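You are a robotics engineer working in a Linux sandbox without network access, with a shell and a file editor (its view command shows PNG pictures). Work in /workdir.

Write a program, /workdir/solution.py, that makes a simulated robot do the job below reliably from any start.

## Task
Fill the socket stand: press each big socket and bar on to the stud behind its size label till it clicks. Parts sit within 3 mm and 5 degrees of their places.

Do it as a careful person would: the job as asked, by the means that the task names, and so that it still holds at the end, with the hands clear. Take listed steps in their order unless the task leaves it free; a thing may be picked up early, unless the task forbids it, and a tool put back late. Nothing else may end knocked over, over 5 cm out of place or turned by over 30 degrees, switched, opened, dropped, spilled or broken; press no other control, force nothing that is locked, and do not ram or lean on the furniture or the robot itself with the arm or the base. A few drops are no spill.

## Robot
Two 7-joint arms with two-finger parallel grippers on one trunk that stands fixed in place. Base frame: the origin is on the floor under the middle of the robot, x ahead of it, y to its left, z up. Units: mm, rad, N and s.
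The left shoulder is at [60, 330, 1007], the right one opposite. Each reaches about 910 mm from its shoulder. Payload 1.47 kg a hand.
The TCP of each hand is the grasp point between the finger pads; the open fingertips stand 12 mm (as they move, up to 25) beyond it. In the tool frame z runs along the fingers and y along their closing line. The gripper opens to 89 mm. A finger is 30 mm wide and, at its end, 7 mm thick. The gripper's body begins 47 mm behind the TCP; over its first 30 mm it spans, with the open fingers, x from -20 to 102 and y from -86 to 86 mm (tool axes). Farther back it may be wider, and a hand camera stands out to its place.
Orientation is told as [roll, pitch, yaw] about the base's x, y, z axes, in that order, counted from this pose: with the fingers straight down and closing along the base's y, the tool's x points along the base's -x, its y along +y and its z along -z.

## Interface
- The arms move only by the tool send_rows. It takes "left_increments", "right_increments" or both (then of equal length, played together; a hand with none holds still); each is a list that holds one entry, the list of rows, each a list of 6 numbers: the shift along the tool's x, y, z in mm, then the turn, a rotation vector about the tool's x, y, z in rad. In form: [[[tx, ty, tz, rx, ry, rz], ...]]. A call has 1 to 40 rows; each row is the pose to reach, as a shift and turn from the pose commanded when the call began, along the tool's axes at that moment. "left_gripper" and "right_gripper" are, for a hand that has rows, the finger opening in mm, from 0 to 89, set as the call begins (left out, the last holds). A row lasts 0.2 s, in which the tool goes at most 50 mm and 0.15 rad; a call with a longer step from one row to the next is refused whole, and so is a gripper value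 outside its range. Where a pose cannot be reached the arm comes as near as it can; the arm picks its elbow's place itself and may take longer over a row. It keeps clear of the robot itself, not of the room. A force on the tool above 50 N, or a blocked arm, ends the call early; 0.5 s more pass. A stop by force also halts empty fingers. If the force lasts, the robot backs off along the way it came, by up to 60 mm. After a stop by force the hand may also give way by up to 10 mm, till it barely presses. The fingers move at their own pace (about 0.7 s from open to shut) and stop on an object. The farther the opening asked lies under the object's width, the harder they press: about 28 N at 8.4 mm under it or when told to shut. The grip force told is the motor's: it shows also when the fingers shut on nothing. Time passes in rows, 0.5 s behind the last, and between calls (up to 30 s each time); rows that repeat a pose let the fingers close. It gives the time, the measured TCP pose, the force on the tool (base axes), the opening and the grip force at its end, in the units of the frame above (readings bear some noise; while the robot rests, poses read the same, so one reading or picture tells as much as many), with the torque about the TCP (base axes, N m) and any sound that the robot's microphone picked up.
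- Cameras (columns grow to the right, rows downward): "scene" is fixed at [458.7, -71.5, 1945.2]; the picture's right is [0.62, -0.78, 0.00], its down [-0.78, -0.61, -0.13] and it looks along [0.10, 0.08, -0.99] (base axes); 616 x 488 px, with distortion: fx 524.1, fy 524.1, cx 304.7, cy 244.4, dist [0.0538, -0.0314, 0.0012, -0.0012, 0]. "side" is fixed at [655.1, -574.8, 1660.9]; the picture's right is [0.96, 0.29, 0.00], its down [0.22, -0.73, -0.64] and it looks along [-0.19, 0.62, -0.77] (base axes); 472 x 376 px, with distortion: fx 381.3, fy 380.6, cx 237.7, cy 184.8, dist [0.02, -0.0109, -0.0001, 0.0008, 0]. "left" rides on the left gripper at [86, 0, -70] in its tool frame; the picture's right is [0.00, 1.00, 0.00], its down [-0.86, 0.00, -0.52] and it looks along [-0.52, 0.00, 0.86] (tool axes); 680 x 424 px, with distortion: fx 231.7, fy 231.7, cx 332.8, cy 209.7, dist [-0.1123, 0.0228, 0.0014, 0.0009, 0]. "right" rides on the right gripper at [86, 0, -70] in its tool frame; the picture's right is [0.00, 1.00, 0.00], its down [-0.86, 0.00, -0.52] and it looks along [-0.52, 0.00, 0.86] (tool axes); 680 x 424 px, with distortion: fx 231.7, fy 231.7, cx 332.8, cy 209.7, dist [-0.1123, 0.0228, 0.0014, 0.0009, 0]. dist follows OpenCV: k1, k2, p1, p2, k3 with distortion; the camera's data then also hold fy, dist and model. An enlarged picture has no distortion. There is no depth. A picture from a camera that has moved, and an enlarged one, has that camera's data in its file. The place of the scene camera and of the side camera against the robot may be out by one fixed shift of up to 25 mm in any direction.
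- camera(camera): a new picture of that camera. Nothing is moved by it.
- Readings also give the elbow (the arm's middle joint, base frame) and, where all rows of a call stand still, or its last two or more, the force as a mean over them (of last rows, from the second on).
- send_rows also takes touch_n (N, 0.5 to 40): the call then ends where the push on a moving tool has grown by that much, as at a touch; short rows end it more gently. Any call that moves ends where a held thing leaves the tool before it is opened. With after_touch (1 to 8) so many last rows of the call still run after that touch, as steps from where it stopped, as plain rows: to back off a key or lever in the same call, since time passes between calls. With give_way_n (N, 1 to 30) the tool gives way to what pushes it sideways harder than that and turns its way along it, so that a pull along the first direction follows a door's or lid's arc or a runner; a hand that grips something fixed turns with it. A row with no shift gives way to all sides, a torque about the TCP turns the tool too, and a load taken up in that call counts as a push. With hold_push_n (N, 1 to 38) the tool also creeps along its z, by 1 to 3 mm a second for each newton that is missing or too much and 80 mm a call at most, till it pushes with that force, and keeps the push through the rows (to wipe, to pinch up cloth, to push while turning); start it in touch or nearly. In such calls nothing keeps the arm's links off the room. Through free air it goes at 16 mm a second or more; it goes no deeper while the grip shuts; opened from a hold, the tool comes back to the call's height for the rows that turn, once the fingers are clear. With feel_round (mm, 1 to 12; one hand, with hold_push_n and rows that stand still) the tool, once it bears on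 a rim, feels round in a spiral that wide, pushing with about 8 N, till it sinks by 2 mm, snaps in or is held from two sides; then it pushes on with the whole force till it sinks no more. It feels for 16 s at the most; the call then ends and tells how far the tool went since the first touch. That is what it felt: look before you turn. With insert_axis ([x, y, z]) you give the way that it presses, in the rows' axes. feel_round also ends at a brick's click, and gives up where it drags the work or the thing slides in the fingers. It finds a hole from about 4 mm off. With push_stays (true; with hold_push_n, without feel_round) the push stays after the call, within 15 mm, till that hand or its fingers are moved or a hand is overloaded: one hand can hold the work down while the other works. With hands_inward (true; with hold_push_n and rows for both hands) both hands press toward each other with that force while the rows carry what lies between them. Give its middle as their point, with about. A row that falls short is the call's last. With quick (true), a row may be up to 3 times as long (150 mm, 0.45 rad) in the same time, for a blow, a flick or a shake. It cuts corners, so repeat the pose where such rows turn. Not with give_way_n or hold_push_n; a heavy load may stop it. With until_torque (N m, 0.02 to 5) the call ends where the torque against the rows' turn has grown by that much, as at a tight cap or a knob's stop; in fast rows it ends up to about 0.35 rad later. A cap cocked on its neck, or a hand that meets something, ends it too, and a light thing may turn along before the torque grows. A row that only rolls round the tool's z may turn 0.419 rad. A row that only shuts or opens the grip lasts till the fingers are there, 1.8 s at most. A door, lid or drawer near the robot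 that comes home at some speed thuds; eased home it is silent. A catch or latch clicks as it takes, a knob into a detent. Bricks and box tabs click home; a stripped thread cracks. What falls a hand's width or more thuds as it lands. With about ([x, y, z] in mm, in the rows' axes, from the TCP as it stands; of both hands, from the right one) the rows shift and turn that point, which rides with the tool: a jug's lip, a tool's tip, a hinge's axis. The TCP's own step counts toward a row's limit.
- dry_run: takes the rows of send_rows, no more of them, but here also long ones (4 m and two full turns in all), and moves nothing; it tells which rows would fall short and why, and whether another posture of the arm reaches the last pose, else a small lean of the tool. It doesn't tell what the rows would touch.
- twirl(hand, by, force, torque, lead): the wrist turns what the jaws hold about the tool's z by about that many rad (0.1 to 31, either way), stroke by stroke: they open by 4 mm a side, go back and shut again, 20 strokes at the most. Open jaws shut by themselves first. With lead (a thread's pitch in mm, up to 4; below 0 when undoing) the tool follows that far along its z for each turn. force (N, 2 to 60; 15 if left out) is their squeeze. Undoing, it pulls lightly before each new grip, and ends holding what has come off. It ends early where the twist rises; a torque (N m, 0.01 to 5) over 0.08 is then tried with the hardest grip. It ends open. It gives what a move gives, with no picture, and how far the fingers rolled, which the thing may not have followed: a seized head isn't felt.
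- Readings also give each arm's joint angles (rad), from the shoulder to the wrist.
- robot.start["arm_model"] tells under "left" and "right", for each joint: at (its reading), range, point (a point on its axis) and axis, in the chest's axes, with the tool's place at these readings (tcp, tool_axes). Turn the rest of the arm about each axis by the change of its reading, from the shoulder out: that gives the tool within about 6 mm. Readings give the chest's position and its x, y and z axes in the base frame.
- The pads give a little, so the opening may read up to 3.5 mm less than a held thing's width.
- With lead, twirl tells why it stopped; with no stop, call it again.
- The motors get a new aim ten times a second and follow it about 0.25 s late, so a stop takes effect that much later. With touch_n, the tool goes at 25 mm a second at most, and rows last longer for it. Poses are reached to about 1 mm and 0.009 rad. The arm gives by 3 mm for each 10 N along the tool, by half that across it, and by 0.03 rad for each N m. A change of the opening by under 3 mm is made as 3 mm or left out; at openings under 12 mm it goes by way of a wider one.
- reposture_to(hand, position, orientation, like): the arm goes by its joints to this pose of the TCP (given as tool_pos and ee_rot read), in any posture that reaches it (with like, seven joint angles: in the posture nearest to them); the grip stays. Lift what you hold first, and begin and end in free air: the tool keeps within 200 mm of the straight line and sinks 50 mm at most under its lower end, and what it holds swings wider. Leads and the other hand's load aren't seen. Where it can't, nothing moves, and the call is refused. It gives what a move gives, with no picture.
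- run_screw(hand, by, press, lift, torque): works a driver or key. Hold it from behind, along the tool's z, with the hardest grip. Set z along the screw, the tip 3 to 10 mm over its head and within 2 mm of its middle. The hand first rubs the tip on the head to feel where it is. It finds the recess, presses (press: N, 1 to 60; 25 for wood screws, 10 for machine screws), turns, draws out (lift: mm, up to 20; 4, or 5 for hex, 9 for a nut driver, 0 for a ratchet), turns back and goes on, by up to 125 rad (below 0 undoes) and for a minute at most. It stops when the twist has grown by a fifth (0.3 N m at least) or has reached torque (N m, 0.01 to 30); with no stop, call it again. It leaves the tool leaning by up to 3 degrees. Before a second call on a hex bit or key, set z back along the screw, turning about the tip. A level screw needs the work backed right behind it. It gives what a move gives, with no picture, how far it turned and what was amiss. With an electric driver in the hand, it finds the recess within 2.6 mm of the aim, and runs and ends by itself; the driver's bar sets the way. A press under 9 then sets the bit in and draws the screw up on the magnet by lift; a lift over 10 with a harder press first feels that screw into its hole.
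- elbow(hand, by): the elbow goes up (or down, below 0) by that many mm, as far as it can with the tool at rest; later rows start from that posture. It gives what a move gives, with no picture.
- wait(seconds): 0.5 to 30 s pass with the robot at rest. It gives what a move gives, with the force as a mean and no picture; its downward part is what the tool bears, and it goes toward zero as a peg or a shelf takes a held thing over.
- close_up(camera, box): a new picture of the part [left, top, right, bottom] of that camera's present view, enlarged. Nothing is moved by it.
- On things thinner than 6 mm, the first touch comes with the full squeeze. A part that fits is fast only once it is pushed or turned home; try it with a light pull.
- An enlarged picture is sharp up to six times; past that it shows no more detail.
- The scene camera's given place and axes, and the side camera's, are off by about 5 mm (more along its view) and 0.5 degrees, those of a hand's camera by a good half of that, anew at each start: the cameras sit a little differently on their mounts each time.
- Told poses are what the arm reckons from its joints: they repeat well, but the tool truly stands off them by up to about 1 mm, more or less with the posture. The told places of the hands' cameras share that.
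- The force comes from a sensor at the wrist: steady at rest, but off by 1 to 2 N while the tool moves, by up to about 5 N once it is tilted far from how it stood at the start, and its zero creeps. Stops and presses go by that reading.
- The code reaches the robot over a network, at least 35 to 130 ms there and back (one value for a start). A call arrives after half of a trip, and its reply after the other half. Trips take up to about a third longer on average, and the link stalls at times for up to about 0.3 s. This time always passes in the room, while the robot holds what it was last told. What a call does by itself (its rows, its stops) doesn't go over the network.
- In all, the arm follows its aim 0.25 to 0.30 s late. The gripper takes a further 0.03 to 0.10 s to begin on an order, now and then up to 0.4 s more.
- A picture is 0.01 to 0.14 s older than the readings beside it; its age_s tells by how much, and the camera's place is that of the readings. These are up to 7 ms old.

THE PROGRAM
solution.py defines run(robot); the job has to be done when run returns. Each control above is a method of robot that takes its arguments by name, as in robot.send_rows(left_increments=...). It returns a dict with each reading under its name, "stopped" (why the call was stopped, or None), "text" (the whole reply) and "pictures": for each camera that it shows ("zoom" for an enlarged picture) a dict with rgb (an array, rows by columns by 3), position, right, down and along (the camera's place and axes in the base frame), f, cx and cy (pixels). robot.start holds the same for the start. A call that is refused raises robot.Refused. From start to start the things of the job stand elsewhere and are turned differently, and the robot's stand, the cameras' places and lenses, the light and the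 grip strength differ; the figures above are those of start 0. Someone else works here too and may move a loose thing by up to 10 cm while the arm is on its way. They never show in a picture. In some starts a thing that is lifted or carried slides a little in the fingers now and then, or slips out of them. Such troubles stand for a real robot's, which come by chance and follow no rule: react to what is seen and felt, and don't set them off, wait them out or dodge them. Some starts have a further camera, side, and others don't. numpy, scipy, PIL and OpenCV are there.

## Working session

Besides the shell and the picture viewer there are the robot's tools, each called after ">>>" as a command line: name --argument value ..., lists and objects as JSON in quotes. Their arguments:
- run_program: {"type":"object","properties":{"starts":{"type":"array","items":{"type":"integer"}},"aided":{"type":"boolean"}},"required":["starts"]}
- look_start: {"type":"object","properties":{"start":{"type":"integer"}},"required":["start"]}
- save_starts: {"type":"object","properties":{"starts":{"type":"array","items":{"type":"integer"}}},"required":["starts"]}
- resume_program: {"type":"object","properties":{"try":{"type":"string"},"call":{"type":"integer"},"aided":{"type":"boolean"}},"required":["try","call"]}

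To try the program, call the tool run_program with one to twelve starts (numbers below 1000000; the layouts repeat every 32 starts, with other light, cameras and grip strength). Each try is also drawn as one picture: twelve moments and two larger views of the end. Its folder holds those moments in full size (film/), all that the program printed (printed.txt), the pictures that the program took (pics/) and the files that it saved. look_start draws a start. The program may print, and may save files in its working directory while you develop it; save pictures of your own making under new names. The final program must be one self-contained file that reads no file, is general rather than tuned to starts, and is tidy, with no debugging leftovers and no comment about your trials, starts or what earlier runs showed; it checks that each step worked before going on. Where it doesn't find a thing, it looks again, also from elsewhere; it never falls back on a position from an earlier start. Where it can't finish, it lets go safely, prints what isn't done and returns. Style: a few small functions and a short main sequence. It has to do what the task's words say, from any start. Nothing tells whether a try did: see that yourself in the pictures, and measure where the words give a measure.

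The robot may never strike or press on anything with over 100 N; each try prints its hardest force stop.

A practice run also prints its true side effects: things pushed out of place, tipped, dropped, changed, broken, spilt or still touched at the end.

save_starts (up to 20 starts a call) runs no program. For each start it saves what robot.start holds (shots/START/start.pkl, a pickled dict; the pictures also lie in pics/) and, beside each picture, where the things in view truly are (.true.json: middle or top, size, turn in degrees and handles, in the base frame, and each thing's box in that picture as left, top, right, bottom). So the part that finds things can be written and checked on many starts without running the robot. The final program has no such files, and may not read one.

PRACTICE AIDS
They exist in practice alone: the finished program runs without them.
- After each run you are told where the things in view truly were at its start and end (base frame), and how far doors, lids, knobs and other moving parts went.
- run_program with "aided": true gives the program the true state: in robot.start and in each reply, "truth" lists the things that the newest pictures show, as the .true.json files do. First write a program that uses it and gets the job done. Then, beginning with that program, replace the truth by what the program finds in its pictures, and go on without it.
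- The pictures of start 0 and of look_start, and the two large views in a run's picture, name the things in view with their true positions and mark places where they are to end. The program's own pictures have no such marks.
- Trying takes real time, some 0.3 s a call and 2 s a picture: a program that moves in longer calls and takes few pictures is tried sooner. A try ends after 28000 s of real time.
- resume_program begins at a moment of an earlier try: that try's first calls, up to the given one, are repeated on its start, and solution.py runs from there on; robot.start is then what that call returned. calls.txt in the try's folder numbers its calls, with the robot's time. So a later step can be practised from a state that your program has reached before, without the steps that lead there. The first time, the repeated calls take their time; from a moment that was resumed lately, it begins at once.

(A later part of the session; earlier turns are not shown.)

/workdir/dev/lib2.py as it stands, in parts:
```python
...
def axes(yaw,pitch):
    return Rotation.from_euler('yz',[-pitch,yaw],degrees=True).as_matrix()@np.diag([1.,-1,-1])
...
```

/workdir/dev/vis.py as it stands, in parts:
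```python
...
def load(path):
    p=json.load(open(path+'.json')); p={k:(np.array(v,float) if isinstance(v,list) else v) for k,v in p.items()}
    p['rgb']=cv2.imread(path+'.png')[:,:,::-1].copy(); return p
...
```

View /workdir/tmp/a.png

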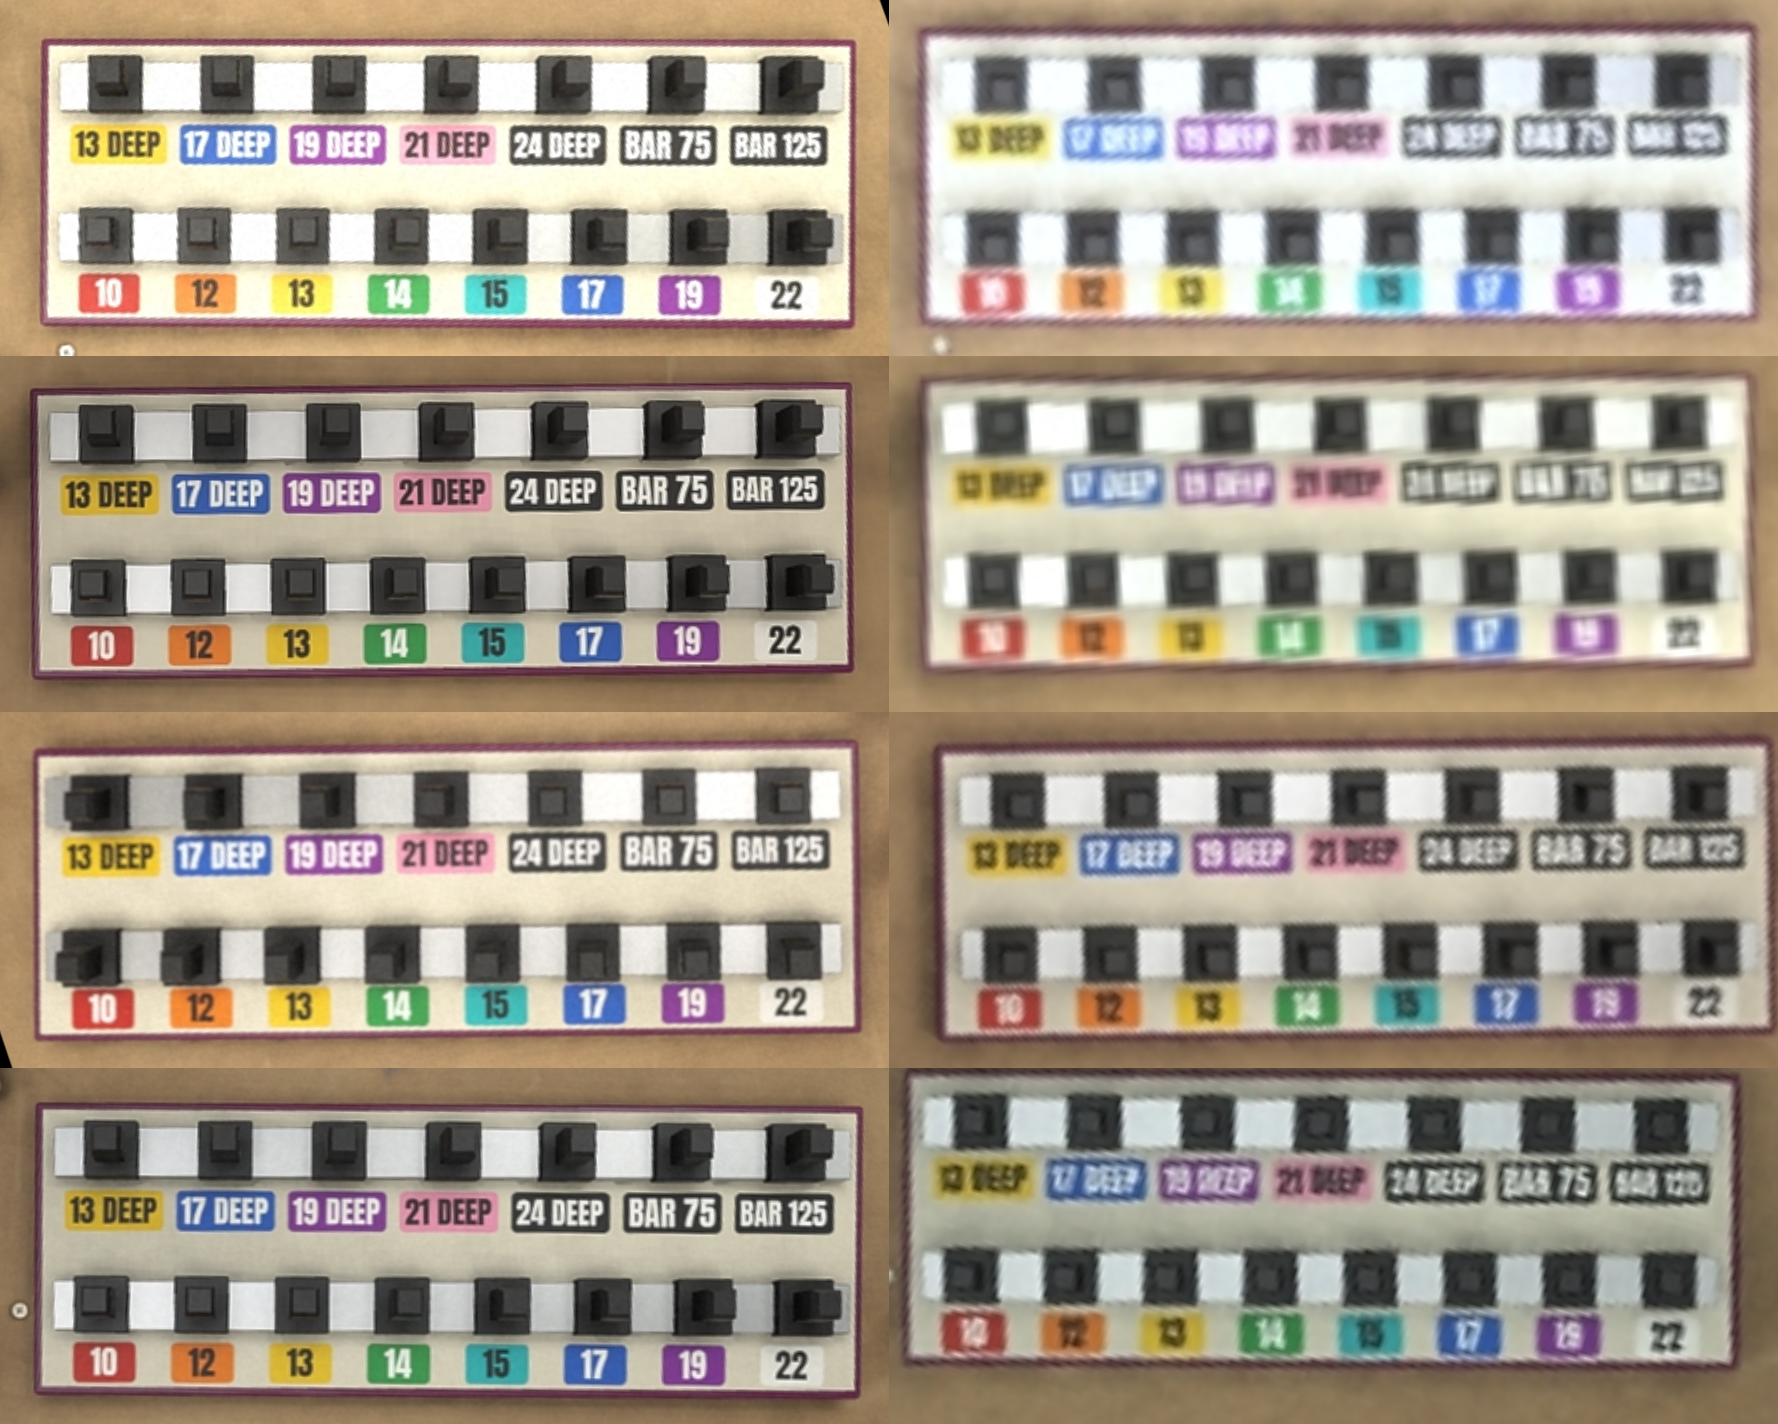

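```bash
mkdir -p /workdir/src; cd /workdir; cat > tmp/cal.py <<'E'
import pickle,cv2,numpy as np,sys,time
from scipy.spatial.transform import Rotation
from scipy.optimize import least_squares
np.set_printoptions(precision=2,suppress=True,linewidth=200)
def spin(yaw):
    c,s=np.cos(np.radians(yaw)),np.sin(np.radians(yaw)); return np.array([[c,-s,0],[s,c,0],[0,0,1]])
class View:
    def __init__(s,pic,mount=np.zeros(6)):
        s.pic=pic; s.rgb=pic['rgb'].astype(np.float32); s.remount(mount)
    def remount(s,mount):
        ax=np.array([s.pic[k] for k in ('right','down','along')])
        s.eye=s.pic['position']+mount[:3]@ax; s.axes=Rotation.from_rotvec(mount[3:],degrees=True).as_matrix()@ax; return s
    def project(s,P):
        c=(P-s.eye)@s.axes.T; return c[...,:2]/np.maximum(c[...,2:],1)*s.pic['f']+[s.pic['cx'],s.pic['cy']]
    def sample(s,im,P):
        u=s.project(P).astype(np.float32); return cv2.remap(im,u[...,0],u[...,1],cv2.INTER_LINEAR,borderValue=(np.nan,)*3)
def plane(a,b,step,z=0):
    u,v=np.meshgrid(np.arange(-a,a+step/2,step),np.arange(-b,b+step/2,step)); return np.dstack([u,v,u*0+z])
def world(stand,P): return np.asarray(P,float)@spin(stand[3]).T+stand[:3]
LAB=[(-154+44*k,-51.4,14) for k in range(7)]+[(-150+50*k,16.3,22) for k in range(7)]
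def labels(view,stand,reach=7,step=.25):
    out=[]; ink=view.rgb.min(2)
    for i,(u,v,w) in enumerate(LAB):
        g=plane(w+reach+3,12+reach,step)+[u,v,0]; im=view.sample(ink,world(stand,g))
        n=int(reach/step); cy,cx=im.shape[0]//2,im.shape[1]//2
        bad=np.isnan(im); im=np.where(bad,0,im).astype(np.float32)
        tall=cv2.blur(im,(5,41)); wide=cv2.blur(im,(int(1.4*w/step)|1,5))
        at=lambda m,du,dv:m[cy+int(round(dv/step))-n:,cx+int(round(du/step))-n:][:2*n+1,:2*n+1]
        sides=[(at(m,*o)-at(m,*i_))/(at(m,*o)+at(m,*i_)+20) for m,o,i_ in ((tall,(-w-.75,0),(-w+.75,0)),(tall,(w+.75,0),(w-.75,0)),(wide,(0,-9.75),(0,-8.25)))]
        sc=np.prod(np.maximum(sides,0),0)**(1/3); r,c=np.unravel_index(sc.argmax(),sc.shape)
        if sc[r,c]>.08 and 0<r<2*n and 0<c<2*n and not bad[r+8:r+8+88,c+8:c+int(2*w/step)+16].any():
            d=[(q[2]-q[0])/(2*(2*q[1]-q[0]-q[2])) for q in (sc[r,c-1:c+2],sc[r-1:r+2,c])]
            off=np.array([c-n+d[0],r-n+d[1],0])*step
            ring=np.array([[(x,y,0) for x in np.linspace(-w+3,w-3,12) for y in (-7.9,)]+[(x,y,0) for x in (-w+1.1,w-1.1) for y in np.linspace(-6,6,6)]])
            col=np.median(view.sample(view.rgb,world(stand,ring+[u,v,0]+off))[0],0)
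            wh=np.median(view.sample(view.rgb,world(stand,np.array([[(x,y,0) for x in (-w-2.5,w+2.5) for y in np.linspace(-6,2,6)]])+[u,v,0]+off))[0],0)
            out.append((i,view.project(world(stand,off+[u,v,0])),sc[r,c],off,col,wh))
    return out
if __name__=='__main__':
  allres=[];cols={}
  for s in (2,4,6,10,16,19,24,28):
    d=pickle.load(open('runs/011_start%d/data.pkl'%s,'rb')); t=d['truth']['socket stand']
    for h,side in enumerate(('left','right')):
        views=[View(p) for p in d['cal'] if p['side']==side]
        x=np.r_[np.zeros(6),t['centre'][:2],909.5,t['yaw']]; t0=time.time()
        for reach in (8,3):
            obs=[labels(v.remount(x[:6]),x[6:],reach) for v in views]
            def res(x):
                r=[]
                for v,o in zip(views,obs):
                    v.remount(x[:6]); P=world(x[6:],[(*LAB[q[0]][:2],0) for q in o]); r.append(((v.project(P)-[q[1] for q in o])*np.linalg.norm(P-v.eye,axis=1)[:,None]/v.pic['f']).ravel())
                return np.r_[np.concatenate(r),x[:3]/10,x[3:6]]
            x=least_squares(res,x,loss='soft_l1',f_scale=.3).x
        r=res(x)[:-6]; print(s,side,[len(o) for o in obs],'mount',x[:6],'stand',x[6:]-np.r_[t['centre'][:2],0,t['yaw']],'rms %.2f max %.2f'%(r.std(),abs(r).max()),'%.1fs'%(time.time()-t0))
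        for o in obs:
            for q in o: allres.append((q[0],*q[3][:2],q[2])); cols.setdefault(q[0],[]).append(np.r_[q[4],q[5]])
        sv=[np.median([q[3][:2] for q in o],0) for o in (labels(View(p,x[:6]),x[6:]) for p in d['survey'] if p['side']==side) if len(o)>3]; print('    ',np.array(sv).ravel())
        d['mount_'+side]=x[:6]; d['stand_'+side]=x[6:]
    pickle.dump(d,open('runs/011_start%d/data.pkl'%s,'wb'))
  a=np.array(allres)
  for i in range(14):
    c=np.array(cols[i]); print(i,np.median(a[a[:,0]==i,1:],0),np.median(c,0),np.median(c[:,:3]/c[:,3:],0),np.std(c[:,:3]/c[:,3:],0))
E
python3 tmp/cal.py
```

```text
2 left [12, 11, 10, 12] mount [-1.09 -0.34 -5.83  0.04  0.25  0.23] stand [  1.37   1.29 910.9    0.03] rms 0.20 max 0.69 0.4s
     [ 0.44 -0.27  0.01  0.15 -0.06  0.3  -0.22  0.37]
2 right [12, 10, 12, 13] mount [-2.48  1.86  5.03  0.09  0.2   0.11] stand [  1.74  -1.84 910.46  -0.45] rms 0.27 max 0.69 0.3s
     [-0.31 -0.12 -1.11  0.   -1.62  0.44 -0.72  0.23]
4 left [12, 11, 10, 13] mount [ 1.    1.36 -8.65  0.08  0.21 -0.11] stand [  0.74   1.26 910.4    0.02] rms 0.21 max 0.53 0.4s
     [-0.19 -0.15 -0.19  0.33 -0.29 -0.02 -0.21 -0.73]
4 right [12, 11, 12, 12] mount [-0.68 -0.56 -3.52 -0.23 -0.03  0.13] stand [  1.01  -0.68 912.     0.11] rms 0.21 max 0.53 0.3s
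     [-0.17  0.    0.31  0.12  0.13  0.29  0.42 -0.42]
6 left [12, 9, 10, 13] mount [-0.52  1.12 -1.05  0.07 -0.03 -0.1 ] stand [  1.61   1.12 910.4    0.42] rms 0.20 max 0.59 0.4s
     [ 0.21 -0.46  0.06  0.46  0.4   0.58  0.36 -0.22]
6 right [12, 10, 12, 13] mount [-0.26 -2.07  2.95 -0.13 -0.06 -0.01] stand [  0.6   -1.16 912.01   0.32] rms 0.23 max 0.57 0.3s
     [-0.07 -0.11  0.03 -0.13 -0.32  0.21  1.49 -0.55]
10 left [12, 11, 10, 13] mount [-0.42 -2.41 -1.26  0.29  0.05 -0.2 ] stand [  0.54   1.13 911.96   0.35] rms 0.41 max 2.41 0.3s
     [ 0.11  0.68  0.7  -0.29  0.96  0.48  0.71  1.02]
10 right [12, 12, 10, 13] mount [ 2.44  2.16  0.48 -0.11 -0.16  0.15] stand [ -0.96   0.   912.73   0.54] rms 0.22 max 0.57 0.3s
     [-0.13  0.02 -0.19 -0.07 -0.38 -0.08 -0.42 -0.05]
16 left [11, 12, 12, 13] mount [-2.   -2.43  0.68  0.03  0.24 -0.16] stand [ -0.25   0.89 911.57   0.44] rms 0.23 max 0.68 0.3s
     [ 0.28  0.14 -0.08  0.48 -0.07  0.69  0.1  -0.1 ]
16 right [13, 10, 12, 13] mount [-2.24 -1.5   1.6   0.21 -0.16 -0.34] stand [  1.47   0.09 911.75   0.32] rms 0.20 max 0.67 0.4s
     [-0.05 -0.01 -0.32  0.62 -0.04  0.96  0.05  0.1 ]
19 left [13, 12, 11, 13] mount [ 1.55 -3.38 -2.34  0.32  0.15  0.14] stand [  0.87  -1.47 912.6   -0.15] rms 0.31 max 0.82 0.3s
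     [ 0.04 -0.16 -0.68  0.59 -0.81  0.49 -0.85 -0.61]
19 right [11, 11, 12, 12] mount [ 0.36 -0.24 -3.03  0.08 -0.09 -0.22] stand [  0.43  -0.04 912.4   -0.09] rms 0.20 max 0.41 0.3s
     [-0.11  0.1   0.03  0.46  0.1   0.29 -0.01  0.07]
24 left [13, 12, 10, 13] mount [-1.49 -2.7  -4.3   0.22 -0.14 -0.09] stand [  0.77   1.13 910.88  -0.27] rms 0.23 max 0.74 0.3s
     [ 0.23 -0.13  0.    0.28 -0.06  0.3   0.45 -0.35]
24 right [12, 10, 13, 13] mount [-0.17 -1.58  6.79  0.2  -0.19  0.01] stand [  1.28  -0.34 912.1   -0.28] rms 0.23 max 0.83 0.3s
     [-0.38 -0.1  -0.24  0.4   0.91  0.48 -0.09 -0.08]
28 left [11, 12, 12, 13] mount [-0.65 -0.44  2.39 -0.2  -0.18 -0.08] stand [  0.57   0.53 911.02   0.02] rms 0.24 max 0.66 0.4s
     [ 0.17 -0.22 -0.13  0.49 -0.04  0.59 -0.11  0.25]
28 right [13, 10, 11, 13] mount [-1.15  3.15  2.85  0.03  0.04  0.04] stand [  0.82  -0.57 912.01   0.02] rms 0.25 max 0.67 0.4s
     [-0.14 -0.33  0.12  0.38  0.37  0.15  0.53 -0.38]
0 [ 0.17 -0.11  0.34] [174.6   71.24  63.56 214.93 205.64 182.38] [0.8  0.34 0.33] [0.13 0.06 0.06]
1 [ 0.07 -0.13  0.32] [216.24 127.83  64.87 218.91 210.22 185.46] [0.98 0.61 0.35] [0.1  0.06 0.04]
2 [-0.01 -0.06  0.28] [226.09 192.99  70.18 219.61 213.96 186.98] [1.02 0.91 0.37] [0.02 0.02 0.05]
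3 [-0.04 -0.16  0.3 ] [ 77.04 147.06  84.57 219.4  212.79 189.11] [0.35 0.69 0.44] [0.03 0.03 0.02]
4 [-0.03 -0.07  0.31] [ 74.89 171.92 168.25 220.75 212.76 189.65] [0.34 0.81 0.89] [0.03 0.03 0.01]
5 [-0.05 -0.14  0.35] [ 69.86 101.12 170.35 219.3  211.33 188.23] [0.32 0.48 0.9 ] [0.04 0.03 0.03]
6 [-0.03 -0.18  0.34] [128.65  72.65 136.16 213.74 205.18 182.48] [0.59 0.35 0.73] [0.04 0.03 0.03]
7 [0.16 0.38 0.25] [223.48 189.48  68.22 220.07 209.01 182.99] [1.02 0.9  0.38] [0.11 0.1  0.06]
8 [0.12 0.33 0.34] [ 69.61  98.19 169.33 217.11 208.82 187.72] [0.32 0.48 0.89] [0.04 0.03 0.04]
9 [0.05 0.29 0.33] [131.32  73.97 139.57 219.17 210.09 188.69] [0.6  0.35 0.74] [0.04 0.04 0.03]
10 [-0.22  0.67  0.08] [250.83 203.73 229.5  254.56 254.62 249.82] [0.99 0.8  0.92] [0. 0. 0.]
11 [-0.03  0.23  0.4 ] [ 60.99  58.98  55.72 219.1  209.47 186.81] [0.28 0.28 0.29] [0.04 0.04 0.04]
12 [-0.09  0.18  0.4 ] [ 59.88  58.    54.21 218.14 206.27 183.44] [0.28 0.28 0.28] [0.04 0.04 0.04]
13 [-0.14  0.27  0.4 ] [58.61 55.82 50.73   nan   nan   nan] [nan nan nan] [nan nan nan]
```

```bash
cd /workdir; sed -i 's/-51.4,14/-51.5,14/; s/16.3,22/16.5,22/; s/sc\[r,c\]>.08/sc[r,c]>.05/' tmp/cal.py; python3 tmp/cal.py >/dev/null; cat > tmp/v3.py <<'E'
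import sys; sys.path.insert(0,'tmp'); from cal import *
rows=[]
for row,(us,v0) in enumerate((([-154+44*k for k in range(8)],-25.5),([-150+50*k for k in range(7)],41.5))):
  ims=[]
  for dz in (0,4,6,8,10,19,21,23):
    acc=[]
    for s in (2,4,6,10,16,19,24,28):
        d=pickle.load(open('runs/011_start%d/data.pkl'%s,'rb'))
        for p in d['cal']:
            v=View(p,d['mount_'+p['side']]); st=d['stand_'+p['side']]
            for u in us:
                im=v.sample(v.rgb.mean(2),world(st,plane(16,16,.14,dz)+[u,v0,0]))
                if np.isnan(im).any(): continue
                im=np.log(im+5); g=np.hypot(cv2.Sobel(im,-1,1,0,ksize=5),cv2.Sobel(im,-1,0,1,ksize=5)); acc.append(g)
    m=np.median(acc,0); m=np.clip(m/np.percentile(m,99.5 if dz<15 else 85)*255,0,255).astype(np.uint8); m=cv2.cvtColor(m,8)
    c=m.shape[0]//2
    for h in (6.35,12): 
        for sg in (-1,1):
            k=int(round(c+sg*h/.14)); m[k,c-8:c+8]=m[c-8:c+8,k]=(0,0,255)
    cv2.putText(m,str(dz),(3,14),0,.5,(0,255,255),1); ims.append(m[::-1] if 0 else m)
  rows.append(np.hstack(ims))
cv2.imwrite('tmp/a.png',np.vstack(rows))
E
python3 tmp/v3.py
```

```text
(no output)
```

View /workdir/tmp/a.png

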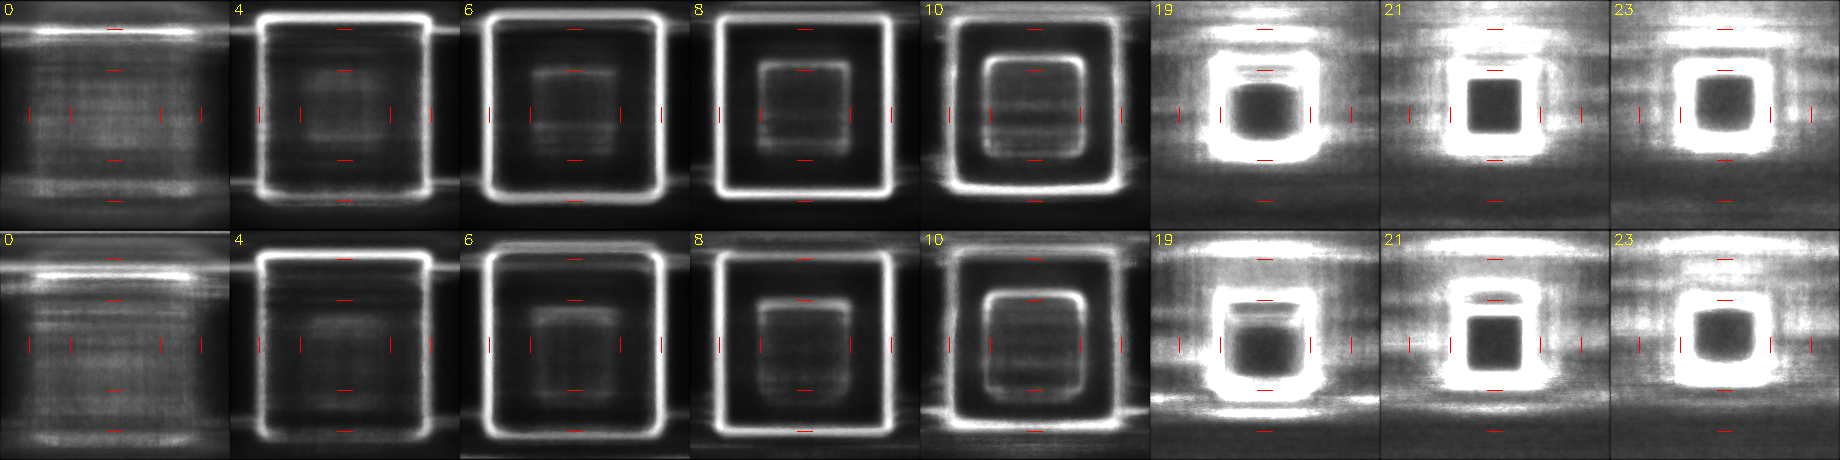

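```bash
cd /workdir; cat > tmp/v4.py <<'E'
import sys; sys.path.insert(0,'tmp'); from cal import *
N={'short ten':(22,38),'short twelve':(22,38),'short thirteen':(22,38),'short fourteen':(22,38),'short fifteen':(22,38),'short seventeen':(24,38),'short nineteen':(26,38),'short twenty-two':(30,38),'deep thirteen':(22,77),'deep seventeen':(24,77),'deep nineteen':(26,77),'deep twenty-one':(28,77),'deep twenty-four':(32,77),'short half-inch bar':(22,75),'long half-inch bar':(22,125)}
out={n:[] for n in N}; tiles={n:[] for n in N}
for s in (2,4,6,10,16,19,24,28):
    d=pickle.load(open('runs/011_start%d/data.pkl'%s,'rb'))
    tab={}
    for side in ('left','right'):
        ms=[np.median(p['rgb'][:250].reshape(-1,3),0) for n,p in d['insp'] if p['side']==side]; tab[side]=np.median(ms,0)
        print(s,side,tab[side],np.log(tab[side][[0,2]]/tab[side][1]),'G range',np.min(ms,0)[1],np.max(ms,0)[1])
    for n,p in d['insp']:
        t=d['truth'][n]; v=View(p,d['mount_'+p['side']]); c=np.array(t['centre']); D,L=N[n]
        u=v.project(c).astype(int); im=cv2.copyMakeBorder(p['rgb'],200,200,200,200,0)[u[1]+200-170:u[1]+200+170,u[0]+200-110:u[0]+200+110]
        tiles[n].append(cv2.resize(im,(128,198),interpolation=cv2.INTER_AREA))
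        if t['tilt']<45:
            b=np.arctan2(*(v.eye-c)[1::-1]); a,z=np.meshgrid(b+np.linspace(-1,1,30),np.linspace(908,918,8))
            col=v.sample(v.rgb,np.dstack([c[0]+D/2*np.cos(a),c[1]+D/2*np.sin(a),z])).reshape(-1,3); col=np.nanmedian(col,0); T=np.median(p['rgb'].reshape(-1,3),0)
            out[n].append(col/T)
for n in N:
    o=np.array(out[n]); ch=o/o.sum(1,keepdims=True); print('%20s'%n,len(o),np.median(o,0),o.min(0),o.max(0),np.median(ch,0),ch.std(0))
cv2.imwrite('tmp/a.png',np.hstack([np.vstack(tiles[n]) for n in N])[:,:,::-1])
E
python3 tmp/v4.py
```

```text
2 left [207.5 170.5 123. ] [ 0.2  -0.33] G range 145.0 194.0
2 right [195. 154. 106.] [ 0.24 -0.37] G range 141.0 161.0
4 left [172.  141.  106.5] [ 0.2  -0.28] G range 113.0 147.0
4 right [160. 132.  97.] [ 0.19 -0.31] G range 122.0 135.0
6 left [156.5 128.   93. ] [ 0.2  -0.32] G range 116.0 134.0
6 right [153. 125.  91.] [ 0.2  -0.32] G range 113.0 141.0
10 left [183.5 151.  110. ] [ 0.19 -0.32] G range 132.0 156.0
10 right [163. 131.  95.] [ 0.22 -0.32] G range 128.0 144.0
16 left [154.  126.5  96. ] [ 0.2  -0.28] G range 118.0 146.0
16 right [162. 134. 101.] [ 0.19 -0.28] G range 125.0 147.0
19 left [152.  125.5  93.5] [ 0.19 -0.29] G range 115.0 132.0
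19 right [145. 122.  88.] [ 0.17 -0.33] G range 115.0 125.0
24 left [150.  119.5  88.5] [ 0.23 -0.3 ] G range 110.0 130.0
24 right [214. 172. 126.] [ 0.22 -0.31] G range 158.0 176.0
28 left [136. 112.  86.] [ 0.19 -0.26] G range 103.0 129.0
28 right [153. 126.  89.] [ 0.19 -0.35] G range 118.0 134.0
           short ten 6 [0.72 0.35 0.37] [0.63 0.24 0.25] [0.81 0.58 0.61] [0.5  0.24 0.26] [0.05 0.02 0.03]
        short twelve 6 [0.79 0.49 0.22] [0.76 0.46 0.19] [0.84 0.51 0.26] [0.53 0.32 0.15] [0.01 0.   0.01]
      short thirteen 6 [0.76 0.71 0.22] [0.73 0.68 0.18] [0.83 0.77 0.25] [0.45 0.42 0.13] [0.01 0.01 0.01]
      short fourteen 7 [0.4  0.63 0.51] [0.26 0.61 0.42] [0.44 0.69 0.6 ] [0.24 0.43 0.33] [0.02 0.03 0.01]
       short fifteen 7 [0.21 0.64 0.78] [0.19 0.59 0.72] [0.26 0.72 0.9 ] [0.13 0.39 0.48] [0.01 0.   0.01]
     short seventeen 7 [0.26 0.42 0.93] [0.22 0.34 0.79] [0.29 0.45 0.96] [0.16 0.26 0.57] [0.01 0.01 0.01]
      short nineteen 6 [0.51 0.31 0.8 ] [0.48 0.27 0.74] [0.54 0.35 0.83] [0.32 0.19 0.49] [0.01 0.01 0.01]
    short twenty-two 7 [0.88 0.97 1.14] [0.83 0.92 1.07] [0.93 1.01 1.21] [0.29 0.32 0.38] [0. 0. 0.]
       deep thirteen 6 [0.75 0.69 0.19] [0.52 0.46 0.13] [0.81 0.76 0.27] [0.46 0.42 0.11] [0.01 0.01 0.02]
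      deep seventeen 5 [0.26 0.4  0.87] [0.19 0.31 0.72] [0.31 0.45 1.  ] [0.16 0.26 0.57] [0.01 0.   0.01]
       deep nineteen 5 [0.5  0.33 0.78] [0.46 0.25 0.71] [0.53 0.34 0.81] [0.32 0.2  0.49] [0.01 0.01 0.01]
     deep twenty-one 8 [0.81 0.56 0.82] [0.69 0.49 0.76] [0.86 0.59 0.86] [0.37 0.26 0.38] [0.   0.   0.01]
    deep twenty-four 6 [0.23 0.23 0.26] [0.21 0.21 0.23] [0.3  0.31 0.36] [0.31 0.32 0.36] [0.   0.   0.01]
 short half-inch bar 4 [0.33 0.36 0.4 ] [0.3  0.31 0.35] [0.51 0.54 0.61] [0.31 0.33 0.36] [0.01 0.   0.  ]
  long half-inch bar 8 [0.38 0.41 0.47] [0.25 0.26 0.32] [0.54 0.58 0.64] [0.3  0.33 0.37] [0.   0.01 0.01]
```

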